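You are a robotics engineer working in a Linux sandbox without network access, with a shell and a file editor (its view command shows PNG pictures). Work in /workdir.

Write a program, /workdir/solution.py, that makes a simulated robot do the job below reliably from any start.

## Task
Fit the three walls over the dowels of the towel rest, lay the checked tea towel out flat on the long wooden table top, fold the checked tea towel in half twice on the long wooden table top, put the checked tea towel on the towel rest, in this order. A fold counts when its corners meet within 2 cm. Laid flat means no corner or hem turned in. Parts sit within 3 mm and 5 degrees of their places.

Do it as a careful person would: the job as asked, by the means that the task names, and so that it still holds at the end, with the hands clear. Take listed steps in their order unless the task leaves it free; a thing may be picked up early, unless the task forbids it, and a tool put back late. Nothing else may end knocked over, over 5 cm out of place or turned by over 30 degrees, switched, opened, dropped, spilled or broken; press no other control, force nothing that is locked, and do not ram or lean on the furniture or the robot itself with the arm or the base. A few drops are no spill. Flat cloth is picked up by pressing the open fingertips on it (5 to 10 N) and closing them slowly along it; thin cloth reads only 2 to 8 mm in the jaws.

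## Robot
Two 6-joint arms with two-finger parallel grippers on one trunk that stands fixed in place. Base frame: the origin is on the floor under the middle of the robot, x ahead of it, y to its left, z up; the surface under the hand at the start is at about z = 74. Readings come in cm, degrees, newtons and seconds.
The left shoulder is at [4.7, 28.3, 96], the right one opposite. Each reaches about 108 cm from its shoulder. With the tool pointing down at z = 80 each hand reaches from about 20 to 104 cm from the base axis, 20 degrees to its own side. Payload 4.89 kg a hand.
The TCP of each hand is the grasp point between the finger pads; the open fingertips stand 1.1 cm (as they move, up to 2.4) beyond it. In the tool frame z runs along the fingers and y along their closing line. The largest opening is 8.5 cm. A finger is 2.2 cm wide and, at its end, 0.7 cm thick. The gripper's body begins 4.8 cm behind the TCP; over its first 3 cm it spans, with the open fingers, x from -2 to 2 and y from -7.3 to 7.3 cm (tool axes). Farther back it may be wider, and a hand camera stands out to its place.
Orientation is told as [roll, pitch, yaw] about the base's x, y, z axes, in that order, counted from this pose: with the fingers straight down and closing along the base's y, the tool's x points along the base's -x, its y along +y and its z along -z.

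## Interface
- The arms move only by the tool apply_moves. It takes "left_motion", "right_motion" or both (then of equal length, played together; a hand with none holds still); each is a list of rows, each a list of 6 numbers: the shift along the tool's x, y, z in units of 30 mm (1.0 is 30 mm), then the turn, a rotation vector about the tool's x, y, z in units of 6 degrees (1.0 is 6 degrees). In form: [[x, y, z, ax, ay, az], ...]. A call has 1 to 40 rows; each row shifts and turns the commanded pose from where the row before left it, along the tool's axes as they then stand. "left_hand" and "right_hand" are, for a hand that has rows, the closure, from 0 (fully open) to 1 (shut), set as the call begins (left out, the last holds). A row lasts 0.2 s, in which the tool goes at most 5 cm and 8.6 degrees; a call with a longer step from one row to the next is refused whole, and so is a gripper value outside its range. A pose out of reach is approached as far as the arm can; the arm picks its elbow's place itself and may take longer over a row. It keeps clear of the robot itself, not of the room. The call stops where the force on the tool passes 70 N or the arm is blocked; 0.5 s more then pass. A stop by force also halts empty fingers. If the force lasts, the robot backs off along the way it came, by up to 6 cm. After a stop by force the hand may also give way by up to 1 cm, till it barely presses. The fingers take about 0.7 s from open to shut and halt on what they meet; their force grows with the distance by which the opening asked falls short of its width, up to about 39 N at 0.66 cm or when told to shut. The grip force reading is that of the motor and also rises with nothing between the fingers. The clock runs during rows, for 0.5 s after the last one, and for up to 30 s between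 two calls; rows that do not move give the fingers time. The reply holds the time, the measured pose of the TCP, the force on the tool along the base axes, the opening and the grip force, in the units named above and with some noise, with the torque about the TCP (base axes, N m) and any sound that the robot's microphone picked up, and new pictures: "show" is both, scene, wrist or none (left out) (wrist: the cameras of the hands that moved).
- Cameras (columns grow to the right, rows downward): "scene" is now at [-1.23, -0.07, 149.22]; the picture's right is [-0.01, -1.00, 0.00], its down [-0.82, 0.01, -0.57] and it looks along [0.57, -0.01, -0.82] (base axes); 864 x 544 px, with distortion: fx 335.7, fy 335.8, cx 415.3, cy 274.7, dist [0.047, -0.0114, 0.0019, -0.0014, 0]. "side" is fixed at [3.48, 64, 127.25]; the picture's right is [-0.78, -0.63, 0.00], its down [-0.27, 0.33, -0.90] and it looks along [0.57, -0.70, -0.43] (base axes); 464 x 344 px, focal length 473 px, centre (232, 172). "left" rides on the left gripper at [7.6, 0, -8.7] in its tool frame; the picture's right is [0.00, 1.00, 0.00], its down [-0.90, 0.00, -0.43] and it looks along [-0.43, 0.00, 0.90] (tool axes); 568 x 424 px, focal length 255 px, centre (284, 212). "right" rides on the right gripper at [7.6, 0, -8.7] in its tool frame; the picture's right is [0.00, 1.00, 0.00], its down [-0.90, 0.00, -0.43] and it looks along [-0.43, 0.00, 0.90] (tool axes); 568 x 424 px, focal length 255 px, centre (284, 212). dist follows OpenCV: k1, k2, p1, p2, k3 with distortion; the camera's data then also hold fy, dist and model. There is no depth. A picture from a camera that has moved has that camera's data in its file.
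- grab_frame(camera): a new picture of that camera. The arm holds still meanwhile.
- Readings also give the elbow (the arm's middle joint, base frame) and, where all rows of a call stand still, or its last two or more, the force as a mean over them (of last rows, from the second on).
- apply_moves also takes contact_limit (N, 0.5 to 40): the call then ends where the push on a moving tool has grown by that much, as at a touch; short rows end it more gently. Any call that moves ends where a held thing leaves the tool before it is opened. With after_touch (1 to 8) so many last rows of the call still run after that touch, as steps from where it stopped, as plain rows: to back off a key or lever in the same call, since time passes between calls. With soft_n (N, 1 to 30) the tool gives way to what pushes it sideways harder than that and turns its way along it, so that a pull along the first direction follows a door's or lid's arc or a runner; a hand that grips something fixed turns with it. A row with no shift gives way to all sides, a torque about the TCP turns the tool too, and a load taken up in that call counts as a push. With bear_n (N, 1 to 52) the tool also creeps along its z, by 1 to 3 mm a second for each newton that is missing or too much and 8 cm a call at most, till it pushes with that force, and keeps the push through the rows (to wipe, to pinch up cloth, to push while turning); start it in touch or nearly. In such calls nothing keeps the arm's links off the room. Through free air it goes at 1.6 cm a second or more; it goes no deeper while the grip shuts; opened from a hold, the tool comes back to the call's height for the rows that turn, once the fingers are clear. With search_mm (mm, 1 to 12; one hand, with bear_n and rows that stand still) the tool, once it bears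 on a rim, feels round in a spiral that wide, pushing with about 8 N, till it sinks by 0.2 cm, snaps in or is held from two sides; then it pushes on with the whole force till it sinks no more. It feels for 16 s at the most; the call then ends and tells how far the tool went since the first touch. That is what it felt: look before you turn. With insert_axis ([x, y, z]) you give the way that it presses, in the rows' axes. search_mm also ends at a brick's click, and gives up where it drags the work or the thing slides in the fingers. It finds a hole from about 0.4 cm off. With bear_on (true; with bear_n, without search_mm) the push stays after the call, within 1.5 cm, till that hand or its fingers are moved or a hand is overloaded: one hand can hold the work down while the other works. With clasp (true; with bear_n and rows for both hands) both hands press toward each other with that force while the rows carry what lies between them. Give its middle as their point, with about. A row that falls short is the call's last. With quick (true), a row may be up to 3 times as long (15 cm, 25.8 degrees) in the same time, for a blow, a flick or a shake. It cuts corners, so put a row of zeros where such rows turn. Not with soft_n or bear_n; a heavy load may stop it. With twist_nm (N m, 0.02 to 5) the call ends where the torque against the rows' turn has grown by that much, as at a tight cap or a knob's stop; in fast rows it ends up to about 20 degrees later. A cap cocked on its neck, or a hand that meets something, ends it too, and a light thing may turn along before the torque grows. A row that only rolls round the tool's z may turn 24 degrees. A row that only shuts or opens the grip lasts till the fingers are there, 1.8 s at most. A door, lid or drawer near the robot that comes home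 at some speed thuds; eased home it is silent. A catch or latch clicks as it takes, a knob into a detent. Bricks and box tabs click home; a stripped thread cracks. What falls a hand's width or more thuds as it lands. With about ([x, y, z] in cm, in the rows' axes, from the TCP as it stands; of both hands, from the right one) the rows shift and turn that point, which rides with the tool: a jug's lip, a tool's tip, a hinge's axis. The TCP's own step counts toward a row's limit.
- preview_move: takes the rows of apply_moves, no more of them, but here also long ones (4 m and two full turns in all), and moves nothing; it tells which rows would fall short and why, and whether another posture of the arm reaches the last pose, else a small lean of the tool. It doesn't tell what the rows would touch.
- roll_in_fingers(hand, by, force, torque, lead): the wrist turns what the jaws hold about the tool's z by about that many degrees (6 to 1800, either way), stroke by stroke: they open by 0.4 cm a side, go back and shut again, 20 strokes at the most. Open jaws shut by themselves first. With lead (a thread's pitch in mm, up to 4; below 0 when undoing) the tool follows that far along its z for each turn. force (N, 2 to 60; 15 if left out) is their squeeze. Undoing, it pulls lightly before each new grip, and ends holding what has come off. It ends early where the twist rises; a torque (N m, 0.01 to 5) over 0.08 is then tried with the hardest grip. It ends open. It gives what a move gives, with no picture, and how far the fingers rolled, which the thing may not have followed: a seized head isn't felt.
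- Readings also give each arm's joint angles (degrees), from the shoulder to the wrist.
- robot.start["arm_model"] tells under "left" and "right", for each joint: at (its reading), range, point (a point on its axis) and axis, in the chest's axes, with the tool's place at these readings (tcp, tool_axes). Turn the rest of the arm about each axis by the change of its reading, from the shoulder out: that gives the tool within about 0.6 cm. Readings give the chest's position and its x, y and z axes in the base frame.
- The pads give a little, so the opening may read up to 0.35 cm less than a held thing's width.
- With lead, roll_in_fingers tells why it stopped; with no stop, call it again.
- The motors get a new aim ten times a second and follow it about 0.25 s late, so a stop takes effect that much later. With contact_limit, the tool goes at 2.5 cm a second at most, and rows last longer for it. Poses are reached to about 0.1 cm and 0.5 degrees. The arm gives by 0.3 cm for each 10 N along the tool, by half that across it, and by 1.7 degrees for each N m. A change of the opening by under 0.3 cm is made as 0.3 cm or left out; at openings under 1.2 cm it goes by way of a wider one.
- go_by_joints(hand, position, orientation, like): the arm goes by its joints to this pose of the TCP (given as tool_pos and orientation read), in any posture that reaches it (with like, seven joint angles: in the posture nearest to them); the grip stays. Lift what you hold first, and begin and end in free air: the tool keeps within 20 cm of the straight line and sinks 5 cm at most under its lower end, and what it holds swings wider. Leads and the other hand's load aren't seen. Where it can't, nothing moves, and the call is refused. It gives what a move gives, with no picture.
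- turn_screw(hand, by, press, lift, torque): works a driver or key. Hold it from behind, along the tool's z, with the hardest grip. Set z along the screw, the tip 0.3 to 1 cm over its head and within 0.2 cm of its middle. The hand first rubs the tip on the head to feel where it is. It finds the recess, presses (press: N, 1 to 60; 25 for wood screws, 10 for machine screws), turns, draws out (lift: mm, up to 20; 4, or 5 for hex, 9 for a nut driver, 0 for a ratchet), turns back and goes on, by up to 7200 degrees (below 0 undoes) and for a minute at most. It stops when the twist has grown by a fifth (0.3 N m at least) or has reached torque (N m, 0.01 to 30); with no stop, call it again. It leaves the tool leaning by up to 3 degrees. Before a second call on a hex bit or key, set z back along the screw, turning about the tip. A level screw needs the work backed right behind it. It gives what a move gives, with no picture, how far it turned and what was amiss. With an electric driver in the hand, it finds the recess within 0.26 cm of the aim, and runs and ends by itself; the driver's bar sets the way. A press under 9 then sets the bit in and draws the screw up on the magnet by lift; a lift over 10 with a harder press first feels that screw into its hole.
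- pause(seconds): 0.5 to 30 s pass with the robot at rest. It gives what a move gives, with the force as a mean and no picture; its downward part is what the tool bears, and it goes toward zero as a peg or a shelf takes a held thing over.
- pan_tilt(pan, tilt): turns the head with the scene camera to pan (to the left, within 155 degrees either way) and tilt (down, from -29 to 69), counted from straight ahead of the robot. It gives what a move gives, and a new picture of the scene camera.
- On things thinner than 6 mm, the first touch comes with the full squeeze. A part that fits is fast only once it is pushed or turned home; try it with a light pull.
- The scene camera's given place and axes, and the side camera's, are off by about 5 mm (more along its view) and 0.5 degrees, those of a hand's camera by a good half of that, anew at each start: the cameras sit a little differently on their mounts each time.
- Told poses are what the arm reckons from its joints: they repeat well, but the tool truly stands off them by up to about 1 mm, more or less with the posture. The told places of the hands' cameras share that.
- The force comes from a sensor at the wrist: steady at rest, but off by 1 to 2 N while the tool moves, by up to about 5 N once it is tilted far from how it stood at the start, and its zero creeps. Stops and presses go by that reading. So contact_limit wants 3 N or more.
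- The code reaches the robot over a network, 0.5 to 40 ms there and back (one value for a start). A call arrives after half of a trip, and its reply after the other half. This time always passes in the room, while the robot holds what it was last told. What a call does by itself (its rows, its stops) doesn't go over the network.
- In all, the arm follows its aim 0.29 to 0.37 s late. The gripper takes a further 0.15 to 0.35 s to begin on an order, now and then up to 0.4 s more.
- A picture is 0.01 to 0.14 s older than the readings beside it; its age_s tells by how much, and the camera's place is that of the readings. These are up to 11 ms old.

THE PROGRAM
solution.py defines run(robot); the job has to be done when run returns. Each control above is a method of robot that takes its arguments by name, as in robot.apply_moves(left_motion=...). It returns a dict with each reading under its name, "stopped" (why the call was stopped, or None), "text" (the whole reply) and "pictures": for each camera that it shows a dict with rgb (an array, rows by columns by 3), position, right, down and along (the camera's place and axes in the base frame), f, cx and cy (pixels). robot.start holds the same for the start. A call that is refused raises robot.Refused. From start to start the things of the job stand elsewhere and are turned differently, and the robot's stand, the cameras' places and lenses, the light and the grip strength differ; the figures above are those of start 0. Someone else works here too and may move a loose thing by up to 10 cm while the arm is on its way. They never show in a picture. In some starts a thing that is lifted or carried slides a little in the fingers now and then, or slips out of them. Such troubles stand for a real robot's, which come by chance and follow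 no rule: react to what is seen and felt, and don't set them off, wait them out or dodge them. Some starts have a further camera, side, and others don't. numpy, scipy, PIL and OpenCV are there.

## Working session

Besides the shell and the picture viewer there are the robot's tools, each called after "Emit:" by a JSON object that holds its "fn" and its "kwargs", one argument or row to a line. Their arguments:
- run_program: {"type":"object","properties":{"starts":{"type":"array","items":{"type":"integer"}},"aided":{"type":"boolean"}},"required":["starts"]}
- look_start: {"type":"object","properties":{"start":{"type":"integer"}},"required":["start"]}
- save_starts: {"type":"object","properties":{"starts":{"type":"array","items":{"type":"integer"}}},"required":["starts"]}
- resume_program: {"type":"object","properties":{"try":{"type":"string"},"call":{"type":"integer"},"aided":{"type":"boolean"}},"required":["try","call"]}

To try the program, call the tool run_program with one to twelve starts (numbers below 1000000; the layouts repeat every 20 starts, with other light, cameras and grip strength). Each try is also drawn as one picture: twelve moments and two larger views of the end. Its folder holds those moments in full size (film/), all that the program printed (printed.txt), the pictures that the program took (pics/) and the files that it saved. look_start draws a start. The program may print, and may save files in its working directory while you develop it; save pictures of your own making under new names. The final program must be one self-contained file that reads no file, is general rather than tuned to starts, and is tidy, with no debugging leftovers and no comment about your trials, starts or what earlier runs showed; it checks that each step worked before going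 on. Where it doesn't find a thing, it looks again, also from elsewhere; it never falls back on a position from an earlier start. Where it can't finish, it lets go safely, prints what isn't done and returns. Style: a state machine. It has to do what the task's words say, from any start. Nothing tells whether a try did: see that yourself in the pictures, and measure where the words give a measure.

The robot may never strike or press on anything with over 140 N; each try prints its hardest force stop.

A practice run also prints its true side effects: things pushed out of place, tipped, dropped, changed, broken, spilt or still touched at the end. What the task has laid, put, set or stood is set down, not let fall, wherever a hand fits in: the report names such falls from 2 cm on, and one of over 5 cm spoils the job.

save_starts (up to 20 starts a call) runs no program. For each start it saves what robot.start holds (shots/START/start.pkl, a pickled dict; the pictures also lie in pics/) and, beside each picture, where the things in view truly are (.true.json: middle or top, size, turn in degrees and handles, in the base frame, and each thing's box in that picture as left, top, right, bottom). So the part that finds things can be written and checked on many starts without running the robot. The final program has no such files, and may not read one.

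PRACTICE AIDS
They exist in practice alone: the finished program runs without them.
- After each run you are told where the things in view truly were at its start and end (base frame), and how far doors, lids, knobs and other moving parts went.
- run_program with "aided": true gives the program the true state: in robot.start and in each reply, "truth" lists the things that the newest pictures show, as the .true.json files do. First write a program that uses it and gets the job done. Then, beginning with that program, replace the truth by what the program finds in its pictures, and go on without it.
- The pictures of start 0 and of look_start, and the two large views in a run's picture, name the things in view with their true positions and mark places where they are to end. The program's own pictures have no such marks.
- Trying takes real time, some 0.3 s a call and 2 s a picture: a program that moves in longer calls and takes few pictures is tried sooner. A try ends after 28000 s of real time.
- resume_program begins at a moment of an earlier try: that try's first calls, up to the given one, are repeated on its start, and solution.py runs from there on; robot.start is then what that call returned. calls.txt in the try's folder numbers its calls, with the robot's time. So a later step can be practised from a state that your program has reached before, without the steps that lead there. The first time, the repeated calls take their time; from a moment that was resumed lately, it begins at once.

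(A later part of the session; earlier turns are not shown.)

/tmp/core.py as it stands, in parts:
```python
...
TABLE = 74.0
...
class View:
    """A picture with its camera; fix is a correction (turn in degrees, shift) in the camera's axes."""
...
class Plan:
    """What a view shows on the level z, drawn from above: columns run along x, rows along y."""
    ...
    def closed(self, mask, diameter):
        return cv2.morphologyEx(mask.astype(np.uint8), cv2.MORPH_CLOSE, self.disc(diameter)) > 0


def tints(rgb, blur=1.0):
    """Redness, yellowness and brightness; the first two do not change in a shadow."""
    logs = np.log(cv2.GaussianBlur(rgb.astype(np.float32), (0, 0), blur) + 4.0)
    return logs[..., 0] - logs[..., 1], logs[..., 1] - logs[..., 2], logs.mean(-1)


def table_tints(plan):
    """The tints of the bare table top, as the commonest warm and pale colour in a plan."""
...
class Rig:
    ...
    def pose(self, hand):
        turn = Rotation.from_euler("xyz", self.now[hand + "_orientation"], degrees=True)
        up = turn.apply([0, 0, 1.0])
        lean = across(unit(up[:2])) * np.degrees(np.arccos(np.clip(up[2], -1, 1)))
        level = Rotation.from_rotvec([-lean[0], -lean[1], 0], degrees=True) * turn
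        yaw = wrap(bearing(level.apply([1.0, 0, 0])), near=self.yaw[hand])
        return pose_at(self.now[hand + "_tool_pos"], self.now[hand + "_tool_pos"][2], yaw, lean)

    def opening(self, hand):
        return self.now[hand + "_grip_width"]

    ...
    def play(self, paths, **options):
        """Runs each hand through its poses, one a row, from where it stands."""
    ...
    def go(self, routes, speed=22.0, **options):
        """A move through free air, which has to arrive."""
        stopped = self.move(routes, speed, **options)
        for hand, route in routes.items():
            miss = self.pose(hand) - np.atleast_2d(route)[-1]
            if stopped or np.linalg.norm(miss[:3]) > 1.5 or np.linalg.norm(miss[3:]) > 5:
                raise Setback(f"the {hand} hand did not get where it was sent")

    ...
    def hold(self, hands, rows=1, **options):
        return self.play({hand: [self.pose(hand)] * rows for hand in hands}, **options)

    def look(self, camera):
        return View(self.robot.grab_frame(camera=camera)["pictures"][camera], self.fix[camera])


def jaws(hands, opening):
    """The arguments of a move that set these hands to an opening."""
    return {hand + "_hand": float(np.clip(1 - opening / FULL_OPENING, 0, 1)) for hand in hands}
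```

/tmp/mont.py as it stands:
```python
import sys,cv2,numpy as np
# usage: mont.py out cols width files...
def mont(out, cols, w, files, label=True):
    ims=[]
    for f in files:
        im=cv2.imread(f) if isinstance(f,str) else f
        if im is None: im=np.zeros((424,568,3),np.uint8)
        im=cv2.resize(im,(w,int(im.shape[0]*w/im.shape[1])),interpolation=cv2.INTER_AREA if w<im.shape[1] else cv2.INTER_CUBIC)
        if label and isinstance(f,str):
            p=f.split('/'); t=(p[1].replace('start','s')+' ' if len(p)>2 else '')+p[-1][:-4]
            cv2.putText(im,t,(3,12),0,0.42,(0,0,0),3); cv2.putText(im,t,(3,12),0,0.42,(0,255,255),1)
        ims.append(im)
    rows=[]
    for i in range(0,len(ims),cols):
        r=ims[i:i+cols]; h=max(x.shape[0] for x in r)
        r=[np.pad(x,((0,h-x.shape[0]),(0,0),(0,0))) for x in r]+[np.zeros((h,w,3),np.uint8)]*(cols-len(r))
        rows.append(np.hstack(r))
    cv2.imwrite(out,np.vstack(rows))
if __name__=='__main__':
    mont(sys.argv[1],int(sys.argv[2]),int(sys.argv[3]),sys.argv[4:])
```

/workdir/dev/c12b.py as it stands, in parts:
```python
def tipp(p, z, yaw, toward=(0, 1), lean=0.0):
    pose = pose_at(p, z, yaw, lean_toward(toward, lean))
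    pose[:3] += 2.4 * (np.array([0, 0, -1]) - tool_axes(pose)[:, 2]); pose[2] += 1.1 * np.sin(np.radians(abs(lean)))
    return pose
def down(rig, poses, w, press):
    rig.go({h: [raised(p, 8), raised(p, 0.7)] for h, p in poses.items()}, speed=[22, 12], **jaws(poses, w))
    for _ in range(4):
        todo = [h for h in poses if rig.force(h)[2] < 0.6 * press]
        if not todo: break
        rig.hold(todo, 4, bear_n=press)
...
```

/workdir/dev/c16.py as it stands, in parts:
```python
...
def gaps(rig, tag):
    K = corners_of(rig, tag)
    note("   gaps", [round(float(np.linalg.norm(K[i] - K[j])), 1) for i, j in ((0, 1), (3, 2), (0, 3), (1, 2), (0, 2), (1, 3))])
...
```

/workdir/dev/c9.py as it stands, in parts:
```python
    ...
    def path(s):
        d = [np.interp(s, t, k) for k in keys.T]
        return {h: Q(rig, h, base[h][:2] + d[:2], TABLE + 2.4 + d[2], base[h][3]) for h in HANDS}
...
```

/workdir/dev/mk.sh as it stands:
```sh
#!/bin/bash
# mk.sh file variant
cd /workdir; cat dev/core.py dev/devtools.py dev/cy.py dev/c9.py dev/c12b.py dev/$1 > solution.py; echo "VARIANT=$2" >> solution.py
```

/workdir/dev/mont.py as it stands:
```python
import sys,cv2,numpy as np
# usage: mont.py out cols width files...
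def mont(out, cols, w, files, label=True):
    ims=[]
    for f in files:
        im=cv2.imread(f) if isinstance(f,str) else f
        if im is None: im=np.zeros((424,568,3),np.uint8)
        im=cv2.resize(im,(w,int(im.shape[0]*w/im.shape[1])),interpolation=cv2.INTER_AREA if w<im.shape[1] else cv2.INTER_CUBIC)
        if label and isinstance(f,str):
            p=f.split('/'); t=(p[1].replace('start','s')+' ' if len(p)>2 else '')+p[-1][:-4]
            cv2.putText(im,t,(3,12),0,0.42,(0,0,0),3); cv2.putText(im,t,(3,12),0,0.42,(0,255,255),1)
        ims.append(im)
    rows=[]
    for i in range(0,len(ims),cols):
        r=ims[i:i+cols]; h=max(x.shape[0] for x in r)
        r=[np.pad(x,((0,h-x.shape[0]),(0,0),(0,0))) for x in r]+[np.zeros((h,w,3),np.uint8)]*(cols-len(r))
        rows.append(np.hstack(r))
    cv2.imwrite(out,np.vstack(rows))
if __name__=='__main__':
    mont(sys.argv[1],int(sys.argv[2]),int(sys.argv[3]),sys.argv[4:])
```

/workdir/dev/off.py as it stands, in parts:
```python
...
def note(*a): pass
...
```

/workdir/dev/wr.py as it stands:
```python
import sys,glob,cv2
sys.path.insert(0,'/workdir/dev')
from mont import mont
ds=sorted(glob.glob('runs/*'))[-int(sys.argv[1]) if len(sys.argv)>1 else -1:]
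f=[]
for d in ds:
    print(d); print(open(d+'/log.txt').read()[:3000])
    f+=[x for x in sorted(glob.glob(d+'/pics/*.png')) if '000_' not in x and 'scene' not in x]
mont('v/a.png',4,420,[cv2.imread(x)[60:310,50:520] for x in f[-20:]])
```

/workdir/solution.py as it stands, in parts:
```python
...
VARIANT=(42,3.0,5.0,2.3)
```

View /workdir/v/a.png

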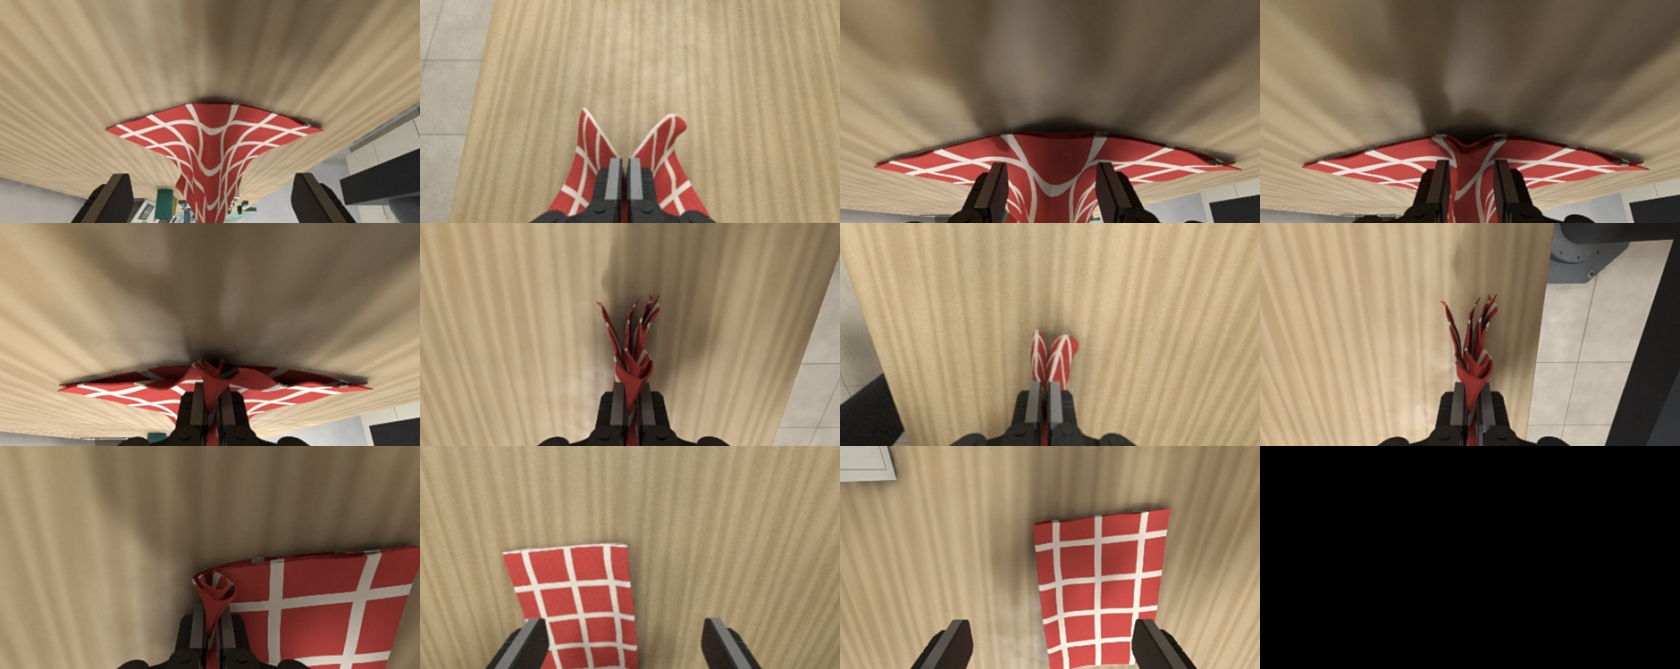

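```bash
cd /workdir
tail -3 runs/028_start0/calls.txt; grep -n -A1 "right_hand" runs/028_start0/trace.txt | cut -c1-220 | sed -n 1,24p
sed -n '1,/^def lay2/p' dev/c16.py | head -n -1 >> dev/c12b.py
cat > dev/c17.py <<'E'
def main(rig, robot):
    T = TABLE + 2.4
    hs, w, out, follow, inset = VARIANT
    crease, y0, y1 = 63.6, 13.7, 35.8
    lay = np.array([1.0, 0])
    spots = {"left": (y1 - inset, -90), "right": (y0 + inset, 90)} if len(hs) == 2 else {"right": ((y0 + y1) / 2, 90)}
    down(rig, {h: tipp((crease + out - w / 2, y), T + 0.6, yaw) for h, (y, yaw) in spots.items()}, w, 6)
    for h in hs: rig.look(h)
    note([(h, rig.pose(h)[2]) for h in hs])
    ws = np.linspace(w, 0, 3)
    for w0, w1 in zip(ws[:-1], ws[1:]):
        d = np.r_[-follow * (w0 - w1) / 2 * lay, 0, 0, 0, 0]
        rig.play({h: [rig.pose(h) + d] for h in hs}, bear_n=6, **jaws(hs, w1))
    for h in hs: rig.look(h)
    note("shut", [(h, rig.opening(h), rig.now[h + "_grasp_force"]) for h in hs])
    base = {h: rig.pose(h) for h in hs}
    def way(keys, speed):
        rig.go({h: [base[h] + np.r_[k, 0, 0, 0] for k in keys] for h in hs}, speed=speed)
    way([(0, 0, 2), (-4, 0, 11), (-11, 0, 15), (-12, 0, 21)], 10)
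    gaps(rig, "hanging")
    for h in hs: rig.look(h)
    dx, dy = 58.6 + 7.5 - crease, -20.6 - (y0 + y1) / 2
    way([(dx - 15, dy, 21)], 15)
    rig.hold(hs, 4)
    way([(dx - 15, dy, 15), (dx - 9, dy, 11.5), (dx - 2, dy, 4), (dx, dy, 2)], 7)
    gaps(rig, "laid")
    for h in hs: rig.look(h)
    rig.hold(hs, **jaws(hs, 3))
    way([(dx + 1, dy, 5), (dx + 1, dy, 16)], 12)
    rig.hold(hs, **jaws(hs, 8.5))
    for h in hs: rig.look(h)
    gaps(rig, "end")
E
dev/mk.sh c17.py "(HANDS,4.6,1.0,0.0,2.5)"
```

```text
141 251.2 s grab_frame
142 251.2 s grab_frame
143 251.2 s grab_frame
7:216.2 apply_moves [13] {'right_hand': 0.0} r [49.43  7.62 84.34 90.06 41.7  -0.04] F[-0.1 -0.7  0.2] w8.51 g0  
8-218.8 apply_moves [10] {} l [ 49.5   30.27  89.56 -90.    42.     0.  ] F[1.4 0.4 1.3] w0.33 g39  
9:220.8 apply_moves [6] {'right_hand': 0.4117647058823529} r [49.44 16.73 77.27 89.94 42.2   0.04] F[-0.6 -0.4  0.1] w4.99 g0  
10:226.5 apply_moves [1] {'right_hand': 0.7058823529411764} r [49.44 16.73 77.28 89.9  42.3  -0.07] F[-0.7 -0.6 -0.3] w2.53 g0  
11:232.2 apply_moves [1] {'right_hand': 1.0} r [49.44 16.73 77.28 89.9  42.3  -0.07] F[-0.5 -0.5  0.2] w0.55 g4  
12-234.9 apply_moves [10, 10] {} l [ 49.44  35.81  89.52 -89.9   -0.1    0.2 ] F[0.4 0.1 0.3] w0.33 g38 r [49.4  17.48 89.57 89.9  -0.1   0.2 ] F[-0.1  0.4 -1.3] w0.55 g4  
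--
16:247.2 apply_moves [1, 1] {'left_hand': 0.6470588235294117, 'right_hand': 0.6470588235294117} l [ 60.01  35.84  77.2  -89.9    0.4   -0.2 ] F[0.7 0.4 0.7] w3.04 g0 r [59.78 17.45 77.52 89.9   0.    0.1 ] F[ 0.5  0.2 -0
17-249.3 apply_moves [7, 7] {} l [ 61.47  35.95  91.24 -89.9    0.4   -0.3 ] F[ 0.4 -0.2 -0.5] w3.04 g0 r [61.35 17.33 91.19 89.9   0.1  -0.1 ] F[ 0.8  0.4 -0.8] w2.97 g0  
18:251.2 apply_moves [1, 1] {'left_hand': 0.0, 'right_hand': 0.0} l [ 61.48  35.95  91.25 -89.9    0.4   -0.3 ] F[ 0.5 -0.5 -0.1] w8.51 g0 r [61.35 17.33 91.19 89.9   0.1  -0.1 ] F[ 0.7  0.6 -0.8] w8.51 g0  
```

Emit:
{"fn": "resume_program", "kwargs": {
  "try": "028_start0",
  "call": 143,
  "aided": true
}}

```text
start 0: the program ran to its end; ended at 284 s after 26 calls; force stops 0; side effects: none; picture: runs/029_start0/film.png
truly, at the start (base frame, cm): towel rest middle [59.5, -20.5, 75.5], turned -85.0 degrees; long wall middle [42.9, -20.7, 75.8], turned -92.0 degrees; short wall middle [38.6, -25.6, 75.8], turned -88.0 degrees; short wall middle [32.8, -13.7, 75.8], turned -99.0 degrees; checked tea towel middle [58.2, 27.0, 76.5], its own corners [[62.2, 36.5, 76.3], [50.5, 26.9, 75.8], [50.6, 21.5, 77.7], [67.2, 25.4, 74.1]], 21% lying open; long wooden table top top [64.0, 10.0, 74.0], turned 90.0 degrees; towel rest top [58.6, -20.6, 75.2], turned -85.0 degrees; sponge box middle [64.0, -55.5, 75.8], turned -90.0 degrees; descaler box middle [54.5, -48.0, 75.4], turned 0.0 degrees; scourer box middle [51.5, -56.5, 75.9], turned 0.0 degrees; towel rest leaflet middle [86.9, -10.6, 87.3], turned -89.0 degrees; glove box middle [41.0, -48.0, 75.3], turned 0.0 degrees; dish soap box middle [39.0, -56.5, 75.5], turned 0.0 degrees; brown carton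 left top flap middle [57.0, -73.0, 74.9], turned to 0.0 degrees (shut 90.0, open 0.0)
truly, at the end (base frame, cm): towel rest middle [59.5, -20.5, 75.5], turned -85.0 degrees; long wall middle [42.9, -20.7, 75.8], turned -92.0 degrees; short wall middle [38.6, -25.6, 75.8], turned -88.0 degrees; short wall middle [32.8, -13.7, 75.8], turned -99.0 degrees; checked tea towel middle [59.2, -20.3, 75.6], its own corners [[54.0, -30.6, 75.3], [52.4, -31.1, 75.3], [51.8, -30.8, 75.3], [51.9, -31.1, 75.9]], 25% lying open; long wooden table top top [64.0, 10.0, 74.0], turned 90.0 degrees; towel rest top [58.6, -20.6, 75.2], turned -85.0 degrees; towel rest leaflet middle [86.9, -10.6, 87.3], turned -89.0 degrees; descaler box middle [54.5, -48.0, 75.4], turned 0.0 degrees; sponge box middle [64.0, -55.5, 75.8], turned -90.0 degrees; scourer box middle [51.5, -56.5, 75.9], turned 0.0 degrees; glove box middle [41.0, -48.0, 75.3], turned 0.0 degrees; dish soap box middle [39.0, -56.5, 75.5], turned 0.0 degrees
truly, parts that move: brown carton left top flap turns from 90 (shut) to 0 (open) degrees: 0 at the start, 0 to 0 on the way, 0 at the end
```

```bash
cd /workdir; python3 dev/wr.py 1
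```

```text
runs/029_start0
[ 375|257.6] [('left', np.float64(76.42)), ('right', np.float64(76.59))]
[ 428|264.8] shut [('left', 0.44, 39.1), ('right', 0.68, 13.7)]
[ 456|268.5] hanging [[52.0, 15.2, 82.1], [50.2, 14.8, 81.5], [50.1, 14.6, 81.8], [49.1, 14.6, 82.1]] 0.06 96.70
[ 456|268.5]    gaps [1.9, 1.0, 3.0, 0.4, 2.0, 1.3]
[ 534|278.9] laid [[54.1, -30.6, 75.3], [52.4, -31.1, 75.3], [51.9, -30.8, 75.3], [51.9, -31.1, 75.9]] 0.24 78.10
[ 534|278.9]    gaps [1.8, 0.7, 2.3, 0.6, 2.2, 0.8]
[ 554|284.0] end [[54.0, -30.6, 75.3], [52.4, -31.1, 75.3], [51.8, -30.8, 75.3], [51.9, -31.1, 75.9]] 0.25 77.20
[ 554|284.0]    gaps [1.7, 0.7, 2.2, 0.7, 2.2, 0.8]
```

View /workdir/v/a.png

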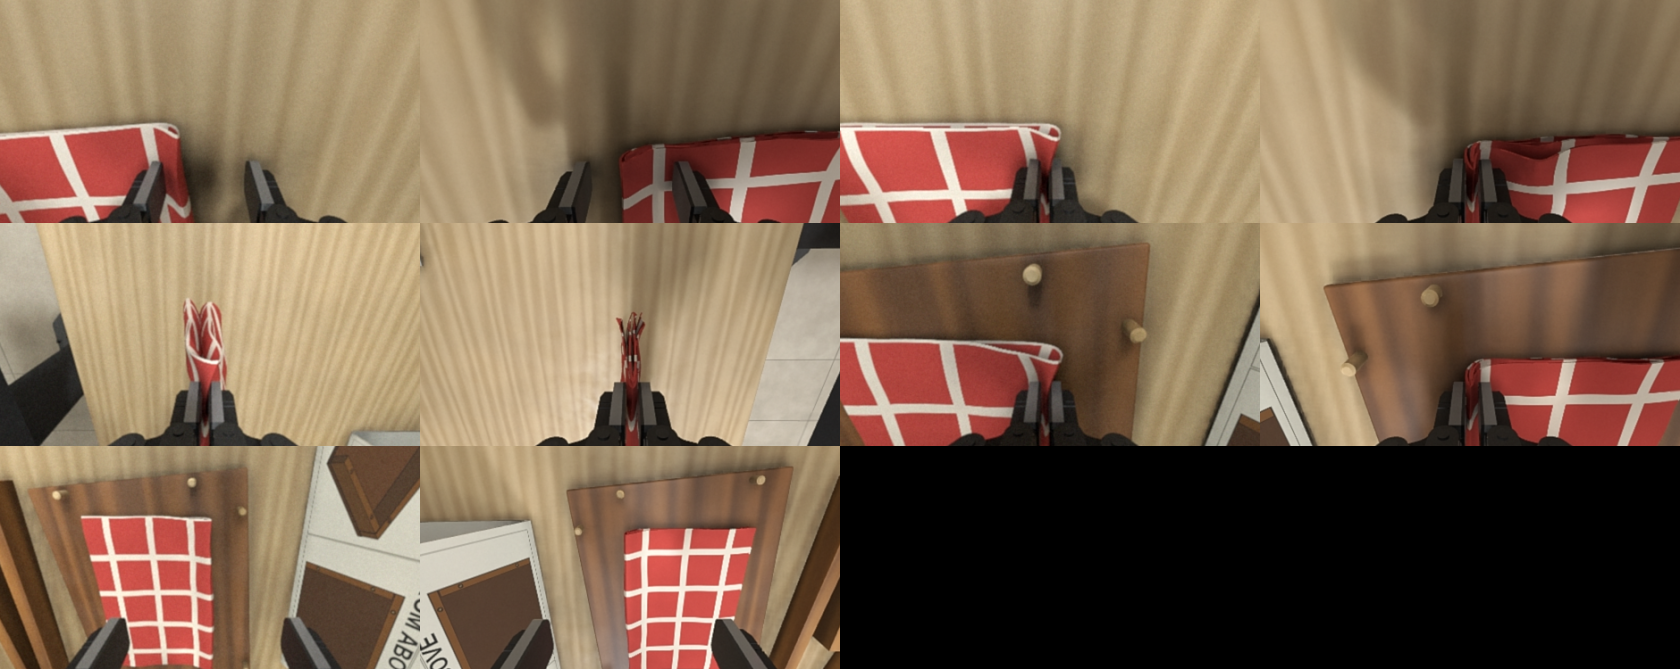

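```bash
cd /workdir
python3 - <<'E'
import json,pickle,numpy as np
for s in range(20):
    T=json.load(open(f'shots/{s}/pics/000_scene.true.json'))['things']
    st=pickle.load(open(f'shots/{s}/start.pkl','rb'))
    g=lambda n,k='centre':[t for t in T if t['name']==n and k in t]
    top=g('long wooden table top','top')[0]; r=g('towel rest')[0]; tw=g('checked tea towel')
    e=top['top'][0]-34
    others=[(t['name'][:8],t['centre'][:2]) for t in T if 'centre' in t and t['centre'][1]>r['centre'][1]+16 and 'towel' not in t['name'] and 'wall' not in t['name']]
    print(s,'e',e,'ty',top['top'][1],'yaw',top['yaw'],'rest',r['centre'][:2],r['yaw'],'towel',tw[0]['centre'][:2] if tw else None, tw[0]['lies_open'] if tw else None,'walls',[(t['centre'][:2],t['yaw']) for t in T if t['name'].endswith('wall')], 'side' in st['pictures'], np.round(st['chest position'],1))
E
```

```text
0 e 30.0 ty 10.0 yaw 90.0 rest [59.5, -20.5] -85.0 towel [58.2, 27.0] 0.21 walls [([42.9, -20.7], -92.0), ([38.6, -25.6], -88.0), ([32.8, -13.7], -99.0)] True [ 0. -0. 96.]
1 e 20.0 ty 5.0 yaw 90.0 rest [50.6, -16.2] -89.0 towel [49.0, 15.9] 0.23 walls [([33.7, -23.0], -84.0), ([27.5, -26.2], -91.0), ([22.8, -29.7], -90.0)] True [ 0. -0. 96.]
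2 e 25.0 ty 0.0 yaw 90.0 rest [56.3, -27.2] -90.0 towel [45.4, 15.3] 0.27 walls [([39.1, -19.4], -85.0), ([33.1, -24.7], -95.0), ([28.0, -31.1], -94.0)] True [ 0. -0. 96.]
3 e 30.0 ty 5.0 yaw 90.0 rest [60.5, -26.1] -96.0 towel [56.3, 18.1] 0.26 walls [([43.3, -20.0], -86.0), ([38.8, -23.5], -90.0), ([35.3, -10.6], -90.0)] True [-0. -0. 96.]
4 e 30.0 ty 5.0 yaw 90.0 rest [60.0, -18.6] -95.0 towel [53.1, 12.1] 0.22 walls [([43.3, -18.4], -89.0), ([39.3, -24.7], -87.0), ([34.9, -26.0], -91.0)] True [-0.  0. 96.]
5 e 30.0 ty 5.0 yaw 90.0 rest [59.7, -26.4] -95.0 towel [61.5, 21.9] 0.23 walls [([43.4, -17.5], -88.0), ([38.2, -25.6], -87.0), ([33.1, -18.6], -85.0)] True [ 0.  0. 96.]
6 e 35.0 ty -10.0 yaw 90.0 rest [63.9, -26.7] 89.0 towel [67.5, 4.6] 0.27 walls [([47.6, -37.2], -88.0), ([43.0, -41.1], -88.0), ([38.4, -35.5], -85.0)] True [ 0. -0. 96.]
7 e 35.0 ty 5.0 yaw 90.0 rest [64.4, -20.6] -94.0 towel [67.9, 22.3] 0.25 walls [([48.1, -22.0], -91.0), ([42.4, -23.1], -91.0), ([37.8, -23.1], -89.0)] True [ 0.  0. 96.]
8 e 35.0 ty -5.0 yaw 90.0 rest [64.6, -29.1] -96.0 towel [58.9, 5.0] 0.24 walls [([47.3, -28.2], -88.0), ([43.0, -37.4], -90.0), ([39.5, -32.6], -91.0)] True [ 0. -0. 96.]
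9 e 30.0 ty 5.0 yaw 90.0 rest [61.6, -28.4] -86.0 towel [58.9, 22.0] 0.24 walls [([44.8, -16.1], 87.0), ([39.5, -36.7], -94.0), ([34.0, -24.7], -98.0)] True [ 0. -0. 96.]
10 e 50.0 ty 5.0 yaw 90.0 rest [80.9, -15.0] 84.0 towel [73.9, 22.5] 0.23 walls [([62.3, -25.8], -90.0), ([58.5, -27.5], -89.0), ([52.4, -21.6], -91.0)] True [ 0. -0. 96.]
11 e 30.0 ty 5.0 yaw 90.0 rest [60.6, -20.4] -84.0 towel [59.7, 24.7] 0.25 walls [([44.2, -25.7], -90.0), ([38.4, -22.4], -91.0), ([34.1, -27.8], -86.0)] True [ 0. -0. 96.]
12 e 25.0 ty 0.0 yaw 90.0 rest [55.6, -27.5] -88.0 towel [47.1, 10.7] 0.26 walls [([38.4, -32.8], 92.0), ([33.8, -27.6], -94.0), ([27.8, -22.8], 87.0)] True [ 0. -0. 96.]
13 e 40.0 ty 5.0 yaw 90.0 rest [70.6, -21.3] -91.0 towel [70.8, 25.4] 0.24 walls [([53.7, -29.6], 93.0), ([47.0, -26.0], -92.0), ([41.9, -21.4], -87.0)] True [ 0.  0. 96.]
14 e 30.0 ty 5.0 yaw 90.0 rest [61.4, -23.0] 99.0 towel [59.6, 14.5] 0.22 walls [([44.0, -18.5], -92.0), ([39.2, -17.8], -87.0), ([34.5, -30.1], 90.0)] True [-0.  0. 96.]
15 e 30.0 ty 5.0 yaw 90.0 rest [60.4, -16.4] -89.0 towel [58.2, 15.7] 0.25 walls [([44.4, -23.7], -94.0), ([39.7, -25.3], -90.0), ([35.4, -13.6], 89.0)] True [ 0. -0. 96.]
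16 e 20.0 ty -5.0 yaw 90.0 rest [49.7, -23.6] 85.0 towel [53.7, 13.5] 0.24 walls [([33.7, -31.9], -92.0), ([28.9, -32.8], -87.0), ([23.3, -25.8], 88.0)] True [-0. -0. 96.]
17 e 30.0 ty 5.0 yaw 90.0 rest [61.2, -32.3] -85.0 towel [56.9, 17.1] 0.29 walls [([44.8, -16.6], -89.0), ([37.1, -18.1], -90.0), ([32.9, -29.7], 85.0)] True [ 0.  0. 96.]
18 e 35.0 ty 10.0 yaw 90.0 rest [65.9, -14.5] -97.0 towel [60.2, 29.7] 0.27 walls [([48.4, -13.6], -88.0), ([43.6, -10.4], -93.0), ([39.0, -13.4], -89.0)] True [ 0. -0. 96.]
19 e 30.0 ty 5.0 yaw 90.0 rest [59.2, -17.7] 91.0 towel [53.3, 22.9] 0.27 walls [([42.9, -21.3], -93.0), ([38.8, -23.5], -90.0), ([35.4, -23.5], 90.0)] True [-0. -0. 96.]
```

```bash
cd /workdir; cat dev/wallvis.py dev/walls.py dev/w1.py
```

```text
# ---------------------------------------------------------------- finding the rest and its walls

PLATE_SIZE = np.array([31.4, 24.0])
PLATE_TOP = TABLE + 1.2
DOWEL_TOP = TABLE + 3.0
WALL_HEIGHT = 3.6
WALL_THICKNESS = 1.6
HOLE_RADIUS = 0.45
DOWEL_RADIUS = 0.38
HOLE_SPAN = {"long": 23.0, "short": 14.0}
WALL_OVERHANG = 4.0
# Each wall's dowels in the rest's frame, whose y points from the open side to the long wall.
SEATS = (("long", np.array([[-11.5, 11.1], [11.5, 11.1]])),
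         ("short", np.array([[-14.8, -7.9], [-14.8, 6.1]])),
         ("short", np.array([[14.8, -7.9], [14.8, 6.1]])))
DOWELS = np.vstack([dowels for _, dowels in SEATS])


def dark_wood(plan, table):
    red, yellow, bright = tints(plan.rgb)
    red, yellow = red - table[0], yellow - table[1]
    return (plan.seen & (red > 0.04) & (red < 0.5) & (red - 0.4 * yellow > 0.075) & (yellow > -0.2)
            & (bright > 3.0))


def ring_response(plan, radius):
    """At each cell, how steadily the picture darkens outward across a circle of that radius (-1 to 1)."""
    bright = tints(plan.rgb, 0.04 / plan.step)[2]
    slopes = [cv2.Sobel(bright, cv2.CV_32F, 1 - i, i, scale=0.125 / plan.step) for i in range(2)]
    size = np.hypot(*slopes) + 0.6
    reach = int((radius + 0.2) / plan.step) + 1
    offsets = np.meshgrid(*[np.arange(-reach, reach + 1) * plan.step] * 2)
    distance = np.hypot(*offsets) + 1e-6
    ring = np.exp(-0.5 * ((distance - radius) / max(0.05, 0.6 * plan.step)) ** 2)
    return -sum(cv2.filter2D(slope / size, -1, (ring / ring.sum() * offset / distance).astype(np.float32))
                for slope, offset in zip(slopes, offsets)) * plan.seen


def find_disc(view, near, z, radius, sign, within):
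    """The middle of a pale (sign 1) or dark (sign -1) disc on the level z near a place, or None."""
    plan = Plan(view, near, 2 * (within + radius + 0.3), 0.025, z)
    response = sign * ring_response(plan, radius)
    rows, columns = np.indices(response.shape)
    response[np.linalg.norm(plan.place(np.dstack([columns, rows])) - near, axis=-1) > within] = -1
    row, column = np.unravel_index(response.argmax(), response.shape)
    place = plan.place([column, row])
    if response[row, column] < 0.42 or plan.sample(ndimage.minimum_filter(plan.seen, 41), [place])[0] < 1:
        return None
    peak = np.maximum(response - 0.9 * response[row, column], 0) * (np.hypot(rows - row, columns - column) < 8)
    return plan.place(ndimage.center_of_mass(peak)[::-1])


def fit_frame(local, found):
    """The frame (x, y, turn) that best carries local points onto found ones, and each point's miss."""
    a, b = local - local.mean(0), found - found.mean(0)
    turn = bearing([np.sum(a * b), np.sum(a[:, 0] * b[:, 1] - a[:, 1] * b[:, 0])])
    frame = np.append(found.mean(0) - placed([0, 0, turn], local.mean(0)), turn)
    return frame, np.linalg.norm(placed(frame, local) - found, axis=1)


def find_pegs(view, frame, fitted, within):
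    """Where a view shows the six dowels, or the holes over them where a wall is fitted: index -> point."""
    found = {}
    for index, near in enumerate(placed(frame, DOWELS)):
        z, radius, sign = ((PLATE_TOP + WALL_HEIGHT, HOLE_RADIUS, -1) if index // 2 in fitted
                           else (DOWEL_TOP, DOWEL_RADIUS, 1))
        place = find_disc(view, near, z, radius, sign, within)
        if place is not None:
            found[index] = np.append(place, z)
    return found


def frame_from_pegs(found, tolerance):
    """The rest's frame from the most pegs that agree on it (three at least), and those pegs."""
    for count in range(len(found), 2, -1):
        for chosen in itertools.combinations(found, count):
            frame, misses = fit_frame(DOWELS[list(chosen)], np.array([found[i][:2] for i in chosen]))
            if misses.max() < tolerance:
                return frame, {i: found[i] for i in chosen}
    return None, {}


def find_plate(view):
    """The rough frame of the rest's plate, which may be half a turn out, or None."""
    plan = Plan(view, (65, -10), (110, 150), 0.3, PLATE_TOP)
    wood = dark_wood(plan, table_tints(plan)).astype(np.float32)
    signed = np.where(plan.seen, 2 * wood - 1, 0).astype(np.float32)
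    best = (0.0, None)
    for turn in range(0, 180, 3):
        kernel = np.zeros((161, 161), np.float32)
        for margin, weight in ((2.0, -1.0), (0.0, 1.0)):
            outline = placed([0, 0, turn], (PLATE_SIZE / 2 + margin) * [[1, 1], [-1, 1], [-1, -1], [1, -1]])
            cv2.fillConvexPoly(kernel, np.round(outline / plan.step + 80).astype(np.int32), weight)
        _, score, _, cell = cv2.minMaxLoc(cv2.filter2D(signed, -1, kernel / np.abs(kernel).sum(),
                                                       borderType=cv2.BORDER_CONSTANT))
        if score > best[0]:
            best = (score, np.append(plan.place(cell), turn))
    return best[1] if best[0] > 0.55 else None


def find_holes(view, z):
    """The holes that a view shows in dark wood on the level z, and that wood."""
    plan = Plan(view, view.on_level([view.middle], z)[0], 100, 0.1, z)
    wood = dark_wood(plan, table_tints(plan))
    response = -ring_response(plan, HOLE_RADIUS)
    peaks = (response == ndimage.maximum_filter(response, 11)) & (response > 0.45)
    holes = plan.place(np.argwhere(peaks)[:, ::-1])
    rims = holes[:, None] + 0.65 * heading(np.arange(0, 360, 30)).T
    bright = tints(plan.rgb)[2]
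    dark = plan.sample(bright, rims).min(1) > plan.sample(bright, holes) + 0.25
    return holes[dark & (plan.sample(wood, rims).mean(1) > 0.7)], plan, wood


def find_walls(view):
    """The walls that stand on the table in a view, as (kind, its two holes)."""
    holes, plan, wood = find_holes(view, TABLE + WALL_HEIGHT)
    red, _, bright = tints(plan.rgb)
    matches = []
    for pair in itertools.combinations(range(len(holes)), 2):
        first, second = holes[list(pair)]
        span = np.linalg.norm(second - first)
        kind = min(HOLE_SPAN, key=lambda name: abs(HOLE_SPAN[name] - span))
        if abs(span / HOLE_SPAN[kind] - 1) > 0.035:
            continue
        axis = unit(second - first)
        along = np.arange(-WALL_OVERHANG + 1, span + WALL_OVERHANG - 1, 0.2)
        top = first + along[(np.abs(along) > 0.9) & (np.abs(along - span) > 0.9), None] * axis
        top = top[plan.sample(plan.seen, top) > 0.99]
        strips = {side: top + side * across(axis) for side in (-1.15, -0.4, 0, 0.4, 1.15)}

        def contrast(a, b):
            return sum(weight * np.abs(plan.sample(tint, strips[a]) - plan.sample(tint, strips[b]))
                       for tint, weight in ((bright, 1), (red, 2)))

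        unevenness = np.percentile(contrast(-0.4, 0.4), 85)
        edges = min(np.median(contrast(-1.15, -0.4)), np.median(contrast(1.15, 0.4)))
        if plan.sample(wood, top).mean() > 0.85 and unevenness < 0.25 and edges > 0.07:
            matches.append((unevenness, pair, kind))
    walls, used = [], set()
    for _, pair, kind in sorted(matches):
        if used.isdisjoint(pair):
            used.update(pair)
            walls.append((kind, holes[list(pair)]))
    return walls


def find_held_wall(view, pose, hole_x, top):
    """The held wall's hole under the camera and the wall's direction, or None.

    hole_x is how far from the grip the hole is expected, top the level of the wall's top face.
    """
    axis = tool_axes(pose)[:2, 0]
    found = [find_disc(view, pose[:2] + (hole_x + shift) * axis, top, HOLE_RADIUS, -1, 0.8) for shift in (0, -1.3, 1.3)]
    hole = next((place for place in found if place is not None), None)
    if hole is None:
        return None
    plan = Plan(view, pose[:2] + 5 * axis, 12, 0.02, top)
    along = np.arange(2.0, 9.0, 0.1)
    sideways = np.arange(-1.2, 1.201, 0.02)
    grid = pose[:2] + along[:, None, None] * axis + sideways[:, None] * across(axis)
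    red, _, bright = tints(plan.rgb, 1.5)
    steps = sum(weight * np.abs(np.gradient(plan.sample(tint, grid), axis=1)) for tint, weight in ((bright, 1), (red, 2)))
    best = (0.0, 0.0)
    for turn in np.arange(-1.5, 1.501, 0.03):
        middle = (hole - pose[:2]) @ across(axis) + (along - (hole - pose[:2]) @ axis) * np.radians(turn)
        score = sum(ndimage.map_coordinates(steps, [np.arange(len(along)), (middle + edge + 1.2) / 0.02], order=1).mean()
                    for edge in np.r_[-0.82:-0.77:0.02, 0.78:0.83:0.02])
        best = max(best, (score, turn))
    return hole, bearing(axis) + best[1]


def calibrate(sightings, frame):
    """The camera's correction and the rest's frame that explain sightings (view, pegs), and what is left."""
    def misses(unknowns):
        fix, pegs = unknowns[:6], placed(unknowns[6:], DOWELS)
        off = [View(view.picture, fix).on_level([view.project(point)], point[2])[0] - pegs[index]
               for view, found in sightings for index, point in found.items()]
        return np.r_[np.ravel(off) / 0.04, fix / 0.6]

    solved = least_squares(misses, np.r_[np.zeros(6), frame], loss="soft_l1", x_scale=0.3)
    return solved.x[:6], solved.x[6:], 0.04 * float(np.percentile(np.abs(solved.fun[:-6]), 85))


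# ---------------------------------------------------------------- fitting the walls

GRIP_LEVEL = TABLE + 3.9
CARRY_LEVEL = TABLE + 10.5
TRAVEL_LEVEL = TABLE + 32.0


class Joiner:
    """Finds the towel rest and fits its walls with the right hand."""

    hand = "right"

    def __init__(self, rig):
        self.rig = rig
        self.frame = None
        self.fitted = set()

    def look_from(self, eye, z, yaw, **options):
        """A picture with the hand's camera over the place eye."""
        pose = pose_at(np.asarray(eye) + CAMERA_IN_TOOL[0] * heading(yaw), z, yaw)
        while self.rig.slack(self.hand, pose) < 0 and np.linalg.norm(pose[:2] - [40, -25]) > 5:
            pose[:2] += unit([40, -25] - pose[:2])
        self.travel(pose, **options)
        return self.rig.look(self.hand)

    def travel(self, pose, **options):
        """Rises, crosses and sinks to a pose."""
        here = self.rig.pose(self.hand)
        level = max(here[2], pose[2])
        route = [raised(here, level - here[2]), raised(pose, level - pose[2]), pose]
        self.rig.go({self.hand: route}, **options)

    def lookouts(self):
        """Pictures from one place after another, to search in."""
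        for x, y, yaw in ((38, -24, 0), (55, -24, 0), (22, -24, 0), (45, -5, 0), (45, -42, 0), (55, -45, 90)):
            yield self.look_from((x, y), TABLE + 42, yaw, **jaws([self.hand], FULL_OPENING))

    def read_pegs(self, view, frames, within=1.2, tolerance=0.35):
        """The frame, of those offered, under which a view shows most pegs, made exact; and these pegs."""
        readings = [frame_from_pegs(find_pegs(view, frame, self.fitted, within), tolerance) for frame in frames]
        return max(readings, key=lambda reading: len(reading[1]))

    def find_rest(self):
        """Finds the plate and which way round it lies."""
        for view in itertools.chain([self.rig.look("scene")], self.lookouts()):
            rough = find_plate(view)
            if rough is None:
                continue
            for back, z in ((14, 26), (8, 33)):
                view = self.look_from(rough[:2] - [back, 0], TABLE + z, 0)
                closer = find_plate(view)
                rough = rough if closer is None else closer
                frame, pegs = self.read_pegs(view, [rough, rough + [0, 0, 180]])
                if len(pegs) >= 5:
                    self.frame = frame
                    return
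        raise Setback("the towel rest was not found")

    def calibrate_camera(self):
        """Learns how the hand's camera really sits from the pegs, seen from several sides."""
        sightings = []
        for back, z, yaw in ((12, 36, 0), (12, 17, 0), (12, 20, 90), (12, 32, 90), (12, 30, -90), (12, 19, -90)):
            view = self.look_from(self.frame[:2] - back * heading(yaw) - [3 * abs(yaw) / 90, 0], TABLE + z, yaw)
            sightings.append((view, self.read_pegs(view, [self.frame])[1]))
        if sum(len(pegs) >= 3 for _, pegs in sightings) < 5:
            raise Setback("the dowels were not seen from all sides")
        fix, frame, left_over = calibrate(sightings, self.frame)
        note("calibrated", fix, frame, left_over, [len(p) for _, p in sightings])  # DEV
        if left_over > 0.15:
            raise Setback("the towel rest did not keep its place while it was measured")
        self.rig.fix[self.hand], self.frame = fix, frame

    def inspect(self):
        """Looks down on the rest, and learns where it lies and which walls sit on it."""
        for back, z in ((11, 24), (6, 30), (15, 30)):
            view = self.look_from(self.frame[:2] - [back, 0], TABLE + z, 0, **jaws([self.hand], FULL_OPENING))
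            holes = find_pegs(view, self.frame, range(3), 0.6)
            self.fitted = {seat for seat in range(3) if 2 * seat in holes and 2 * seat + 1 in holes}
            frame, pegs = self.read_pegs(view, [self.frame], tolerance=0.2)
            note("inspect", frame, list(pegs), self.fitted, [np.round(placed(frame, DOWELS[i]) - p[:2], 2) for i, p in pegs.items()])  # DEV
            if len(pegs) == 6:
                self.frame = frame
                return
        raise Setback("the towel rest is not as it was left")

    def loose(self, walls, kind):
        """Those walls of a kind that do not stand on the rest."""
        inside = lambda point: (np.abs(placed([0, 0, -self.frame[2]], point - self.frame[:2])) < PLATE_SIZE / 2).all()
        return [holes for name, holes in walls if name == kind and not inside(holes.mean(0))]

    def find_wall(self, kind):
        for view in itertools.chain((self.look_from(self.frame[:2] - [back, 0], TABLE + 30, 0) for back in (30,)),
                                    self.lookouts()):
            walls = self.loose(find_walls(view), kind)
            if walls:
                return min(walls, key=lambda holes: np.linalg.norm(holes.mean(0) - self.frame[:2]))
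        raise Setback(f"no loose {kind} wall was found")

    def grip_pose(self, holes, z, near_yaw):
        """Where the hand holds a wall so that its camera looks down into one hole."""
        yaw = wrap(bearing(holes[1] - holes[0]), 180, near_yaw)
        off_middle = max(np.linalg.norm(holes[1] - holes[0]) / 2 - 8.3, 0)
        return pose_at(holes.mean(0) - off_middle * heading(yaw), z, yaw)

    def pick_wall(self, kind):
        rig, hand = self.rig, self.hand
        holes = self.find_wall(kind)
        for _ in range(4):
            self.travel(self.grip_pose(holes, TABLE + 17, -80), **jaws([hand], FULL_OPENING))
            walls = self.loose(find_walls(rig.look(hand)), kind)
            if not walls:
                holes = self.find_wall(kind)
                continue
            aimed, holes = holes, min(walls, key=lambda wall: np.linalg.norm(wall.mean(0) - holes.mean(0)))
            if np.linalg.norm(holes.mean(0) - aimed.mean(0)) < 1.0:
                break
        else:
            raise Setback(f"the {kind} wall could not be made out from close by")
        grip = self.grip_pose(holes, GRIP_LEVEL, -80)
        rig.go({hand: raised(grip, 3.5)}, **jaws([hand], 2.8))
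        rig.settle(hand, raised(grip, 3.5))
        if rig.move({hand: grip}, contact_limit=8):
            raise Setback("the fingers met something beside the wall")
        rig.settle(hand, grip)
        rig.hold([hand], **jaws([hand], 0))
        self.top_over_grip = TABLE + WALL_HEIGHT - rig.pose(hand)[2]
        rig.go({hand: raised(grip, CARRY_LEVEL - GRIP_LEVEL)}, speed=12)
        self.check_grip()

    def check_grip(self):
        if not WALL_THICKNESS - 0.5 < self.rig.opening(self.hand) < WALL_THICKNESS + 0.3:
            raise Setback("the wall is not in the fingers")

    def aim_wall(self, seat):
        """Carries the held wall over the rest and returns the pose at which it is seated."""
        rig, hand = self.rig, self.hand
        kind, dowels = SEATS[seat]
        near_yaw = -80 if kind == "long" else 10
        grip = self.grip_pose(placed(self.frame, dowels), CARRY_LEVEL, near_yaw)
        inward = np.r_[unit(placed([0, 0, self.frame[2]], [0, -1] if kind == "long" else [-dowels[0, 0], 0])), 0, 0, 0, 0]
        rig.go({hand: [grip + 9 * inward, raised(grip + 9 * inward, 9)]}, speed=15)
        self.check_grip()
        frame, pegs = self.read_pegs(rig.look(hand), [self.frame], within=0.6, tolerance=0.12)
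        note("aim high", frame, list(pegs), self.frame)  # DEV
        if frame is None:
            raise Setback("the towel rest has moved")
        self.frame = frame
        grip = self.grip_pose(placed(frame, dowels), CARRY_LEVEL, near_yaw)
        rig.go({hand: grip + 3 * inward}, speed=15)
        view, pose = rig.look(hand), rig.pose(hand)
        near, far = sorted(placed(frame, dowels), key=lambda dowel: dowel @ heading(grip[3]))
        held = find_held_wall(view, pose, np.linalg.norm(near - grip[:2]), pose[2] + self.top_over_grip)
        dowel = find_disc(view, near, DOWEL_TOP, DOWEL_RADIUS, 1, 0.4)
        if held is None or dowel is None:
            raise Setback("the hole and its dowel were not both seen")
        hole, direction = held
        turn = wrap(bearing(near - far) - direction)
        note("aim low", "dowel off", dowel - near, "hole in tool", placed([0, 0, -pose[3]], hole - pose[:2]), "wall dir", wrap(direction - pose[3] - 180), "turn", turn)  # DEV
        return pose_at(dowel - placed([0, 0, turn], hole - pose[:2]), PLATE_TOP + WALL_HEIGHT - self.top_over_grip, pose[3] + turn)

    def seat_wall(self, seated):
        rig, hand = self.rig, self.hand
        over = raised(seated, DOWEL_TOP - PLATE_TOP + 0.5)
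        rig.go({hand: [raised(over, CARRY_LEVEL - over[2]), over]}, speed=10)
        rig.settle(hand, over)
        rig.move({hand: raised(seated, -0.3)}, speed=2.5, contact_limit=8)
        note("inserted", rig.pose(hand) - seated, rig.force(hand), rig.now[hand + "_moment"])  # DEV
        if rig.pose(hand)[2] > seated[2] + 1.2:
            rig.hold([hand], 2, bear_n=18, search_mm=3)
            note("searched", rig.pose(hand) - seated, rig.force(hand), rig.now["text"][-300:])  # DEV
        rig.hold([hand], 6, bear_n=20)
        note("pressed", rig.pose(hand) - seated, rig.force(hand), rig.now[hand + "_moment"])  # DEV
        if rig.pose(hand)[2] > seated[2] + 0.25:
            raise Setback("the wall did not go down over its dowels")
        rig.hold([hand], **jaws([hand], 3.0))
        rig.go({hand: raised(rig.pose(hand), 8)}, speed=12)

    def fit_wall(self, seat):
        self.pick_wall(SEATS[seat][0])
        self.seat_wall(self.aim_wall(seat))
def run(robot):
    rig = Rig(robot)
    rig.go({"left": pose_at((40, 45), 110), "right": pose_at((42, -55), 110)})
    j = Joiner(rig)
    try:
        j.find_rest(); note("rest", j.frame)
        j.calibrate_camera()
        for seat in range(3):
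            j.fit_wall(seat)
            j.inspect()
    except Setback as e:
        note("SETBACK", e); print(e)
```

```bash
cd /workdir
ls runs | tr '\n' ' '; cat dev/off.py; cat runs/010_start0/pics/$(ls runs/010_start0/pics | grep left.json | tail -1); for d in runs/00[6-9]* runs/01[01]*; do echo $d $(ls $d/pics | grep -c png); done
python3 - <<'E'
import pickle,numpy as np,cv2
exec(open('/workdir/dev/core.py').read())
ims=[]
for s in range(20):
    st=pickle.load(open(f'/workdir/shots/{s}/start.pkl','rb'))
    v=View(st['pictures']['scene']); p=Plan(v,(55,20),(70,70),0.25,TABLE+1)
    red,yel,br=tints(p.rgb,0.7)
    t=table_tints(p)
    m=red-t[0]>0.45
    print(s,np.round(t,2),np.round(np.percentile((red-t[0])[m],[10,50,90]),2),np.round(np.percentile((yel-t[1])[m],[10,50,90]),2),np.round(np.percentile((br)[m],[10,50,90]),2))
    im=p.rgb.astype(np.uint8)[...,::-1].copy()
    c,_=cv2.findContours(p.closed(m,1.6).astype(np.uint8),0,1); cv2.drawContours(im,c,-1,(0,255,0),1)
    ims.append(np.rot90(im[::-1]))
import sys; sys.path.insert(0,'/workdir/dev')
from mont import mont
mont('/workdir/v/a.png',7,240,[np.ascontiguousarray(i) for i in ims])
E
```

```text
002_start0 003_start0 003_start1 003_start2 004_start0 004_start1 004_start10 004_start13 004_start16 004_start19 004_start29 004_start6 005_start0 005_start1 005_start10 005_start19 005_start23 005_start6 006_start0 006_start2 006_start3 007_start0 007_start3 007_start9 008_start0 008_start2 008_start3 008_start9 009_start0 009_start2 009_start3 009_start9 010_start0 010_start2 010_start3 010_start9 011_start0 012_start0 013_start0 014_start0 015_start0 016_start0 017_start0 018_start0 019_start0 020_start0 021_start0 022_start0 023_start0 024_start0 025_start0 026_start0 027_start0 028_start0 029_start0 import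 pickle, sys
exec(open('/workdir/dev/core.py').read())
np.set_printoptions(precision=2, suppress=True, linewidth=220)
def note(*a): pass
def trace(*a): pass
class Fake:
    def __init__(s, n): s.start = pickle.load(open(f'/workdir/shots/{n}/start.pkl','rb'))
{"position": [73.41, 53.78, 97.44], "right": [0.7069, -0.7073, 0.0034], "down": [-0.6408, -0.6382, 0.4267], "along": [-0.2996, -0.3038, -0.9043], "f": 255.0, "cx": 284.0, "cy": 212.0, "age_s": 0.04}runs/006_start0 8
runs/006_start2 20
runs/006_start3 20
runs/007_start0 44
runs/007_start3 44
runs/007_start9 44
runs/008_start0 6
runs/008_start2 6
runs/008_start3 6
runs/008_start9 6
runs/009_start0 7
runs/009_start2 7
runs/009_start3 16
runs/009_start9 11
runs/010_start0 20
runs/010_start2 7
runs/010_start3 19
runs/010_start9 18
runs/011_start0 9
0 [0.15 0.24 5.1 ] [0.51 0.71 0.86] [-0.16 -0.13 -0.06] [3.99 4.53 4.74]
1 [0.13 0.27 5.04] [0.52 0.75 0.94] [-0.17 -0.14 -0.08] [3.7  4.44 4.67]
2 [0.13 0.23 5.16] [0.52 0.72 0.83] [-0.17 -0.14 -0.07] [3.94 4.65 4.88]
3 [0.2  0.27 5.13] [0.5  0.7  0.85] [-0.16 -0.13 -0.06] [4.09 4.56 4.8 ]
4 [0.18 0.3  4.87] [0.53 0.77 0.96] [-0.17 -0.14 -0.05] [3.49 4.25 4.52]
5 [0.18 0.28 4.99] [0.52 0.75 0.9 ] [-0.16 -0.13 -0.04] [3.85 4.35 4.62]
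6 [0.18 0.3  5.21] [0.52 0.72 0.89] [-0.15 -0.13 -0.04] [3.99 4.66 4.88]
7 [0.2  0.28 5.08] [0.51 0.72 0.92] [-0.15 -0.11 -0.01] [3.8  4.45 4.72]
8 [0.18 0.3  5.1 ] [0.52 0.74 0.88] [-0.15 -0.13 -0.05] [3.95 4.61 4.81]
9 [0.11 0.21 5.25] [0.51 0.72 0.83] [-0.16 -0.14 -0.08] [4.23 4.72 4.95]
10 [0.18 0.25 4.97] [0.51 0.7  0.87] [-0.14 -0.1  -0.01] [4.02 4.61 4.84]
11 [0.14 0.22 5.2 ] [0.52 0.73 0.88] [-0.17 -0.15 -0.08] [4.02 4.6  4.89]
12 [0.18 0.29 5.16] [0.52 0.74 0.92] [-0.16 -0.13 -0.07] [4.01 4.6  4.84]
13 [0.11 0.23 5.22] [0.51 0.71 0.88] [-0.15 -0.11 -0.05] [4.11 4.61 4.87]
14 [0.19 0.27 5.06] [0.52 0.74 0.92] [-0.15 -0.12 -0.05] [3.94 4.52 4.74]
15 [0.18 0.28 5.  ] [0.51 0.74 0.87] [-0.16 -0.13 -0.07] [3.95 4.51 4.69]
16 [0.16 0.3  4.99] [0.51 0.72 0.89] [-0.17 -0.13 -0.08] [4.11 4.52 4.7 ]
17 [0.18 0.31 4.91] [0.52 0.75 0.85] [-0.17 -0.14 -0.07] [3.88 4.4  4.59]
18 [0.16 0.28 5.2 ] [0.53 0.74 0.94] [-0.15 -0.12 -0.04] [4.03 4.47 4.87]
19 [0.17 0.24 5.08] [0.54 0.76 0.9 ] [-0.17 -0.14 -0.08] [3.87 4.47 4.71]
```

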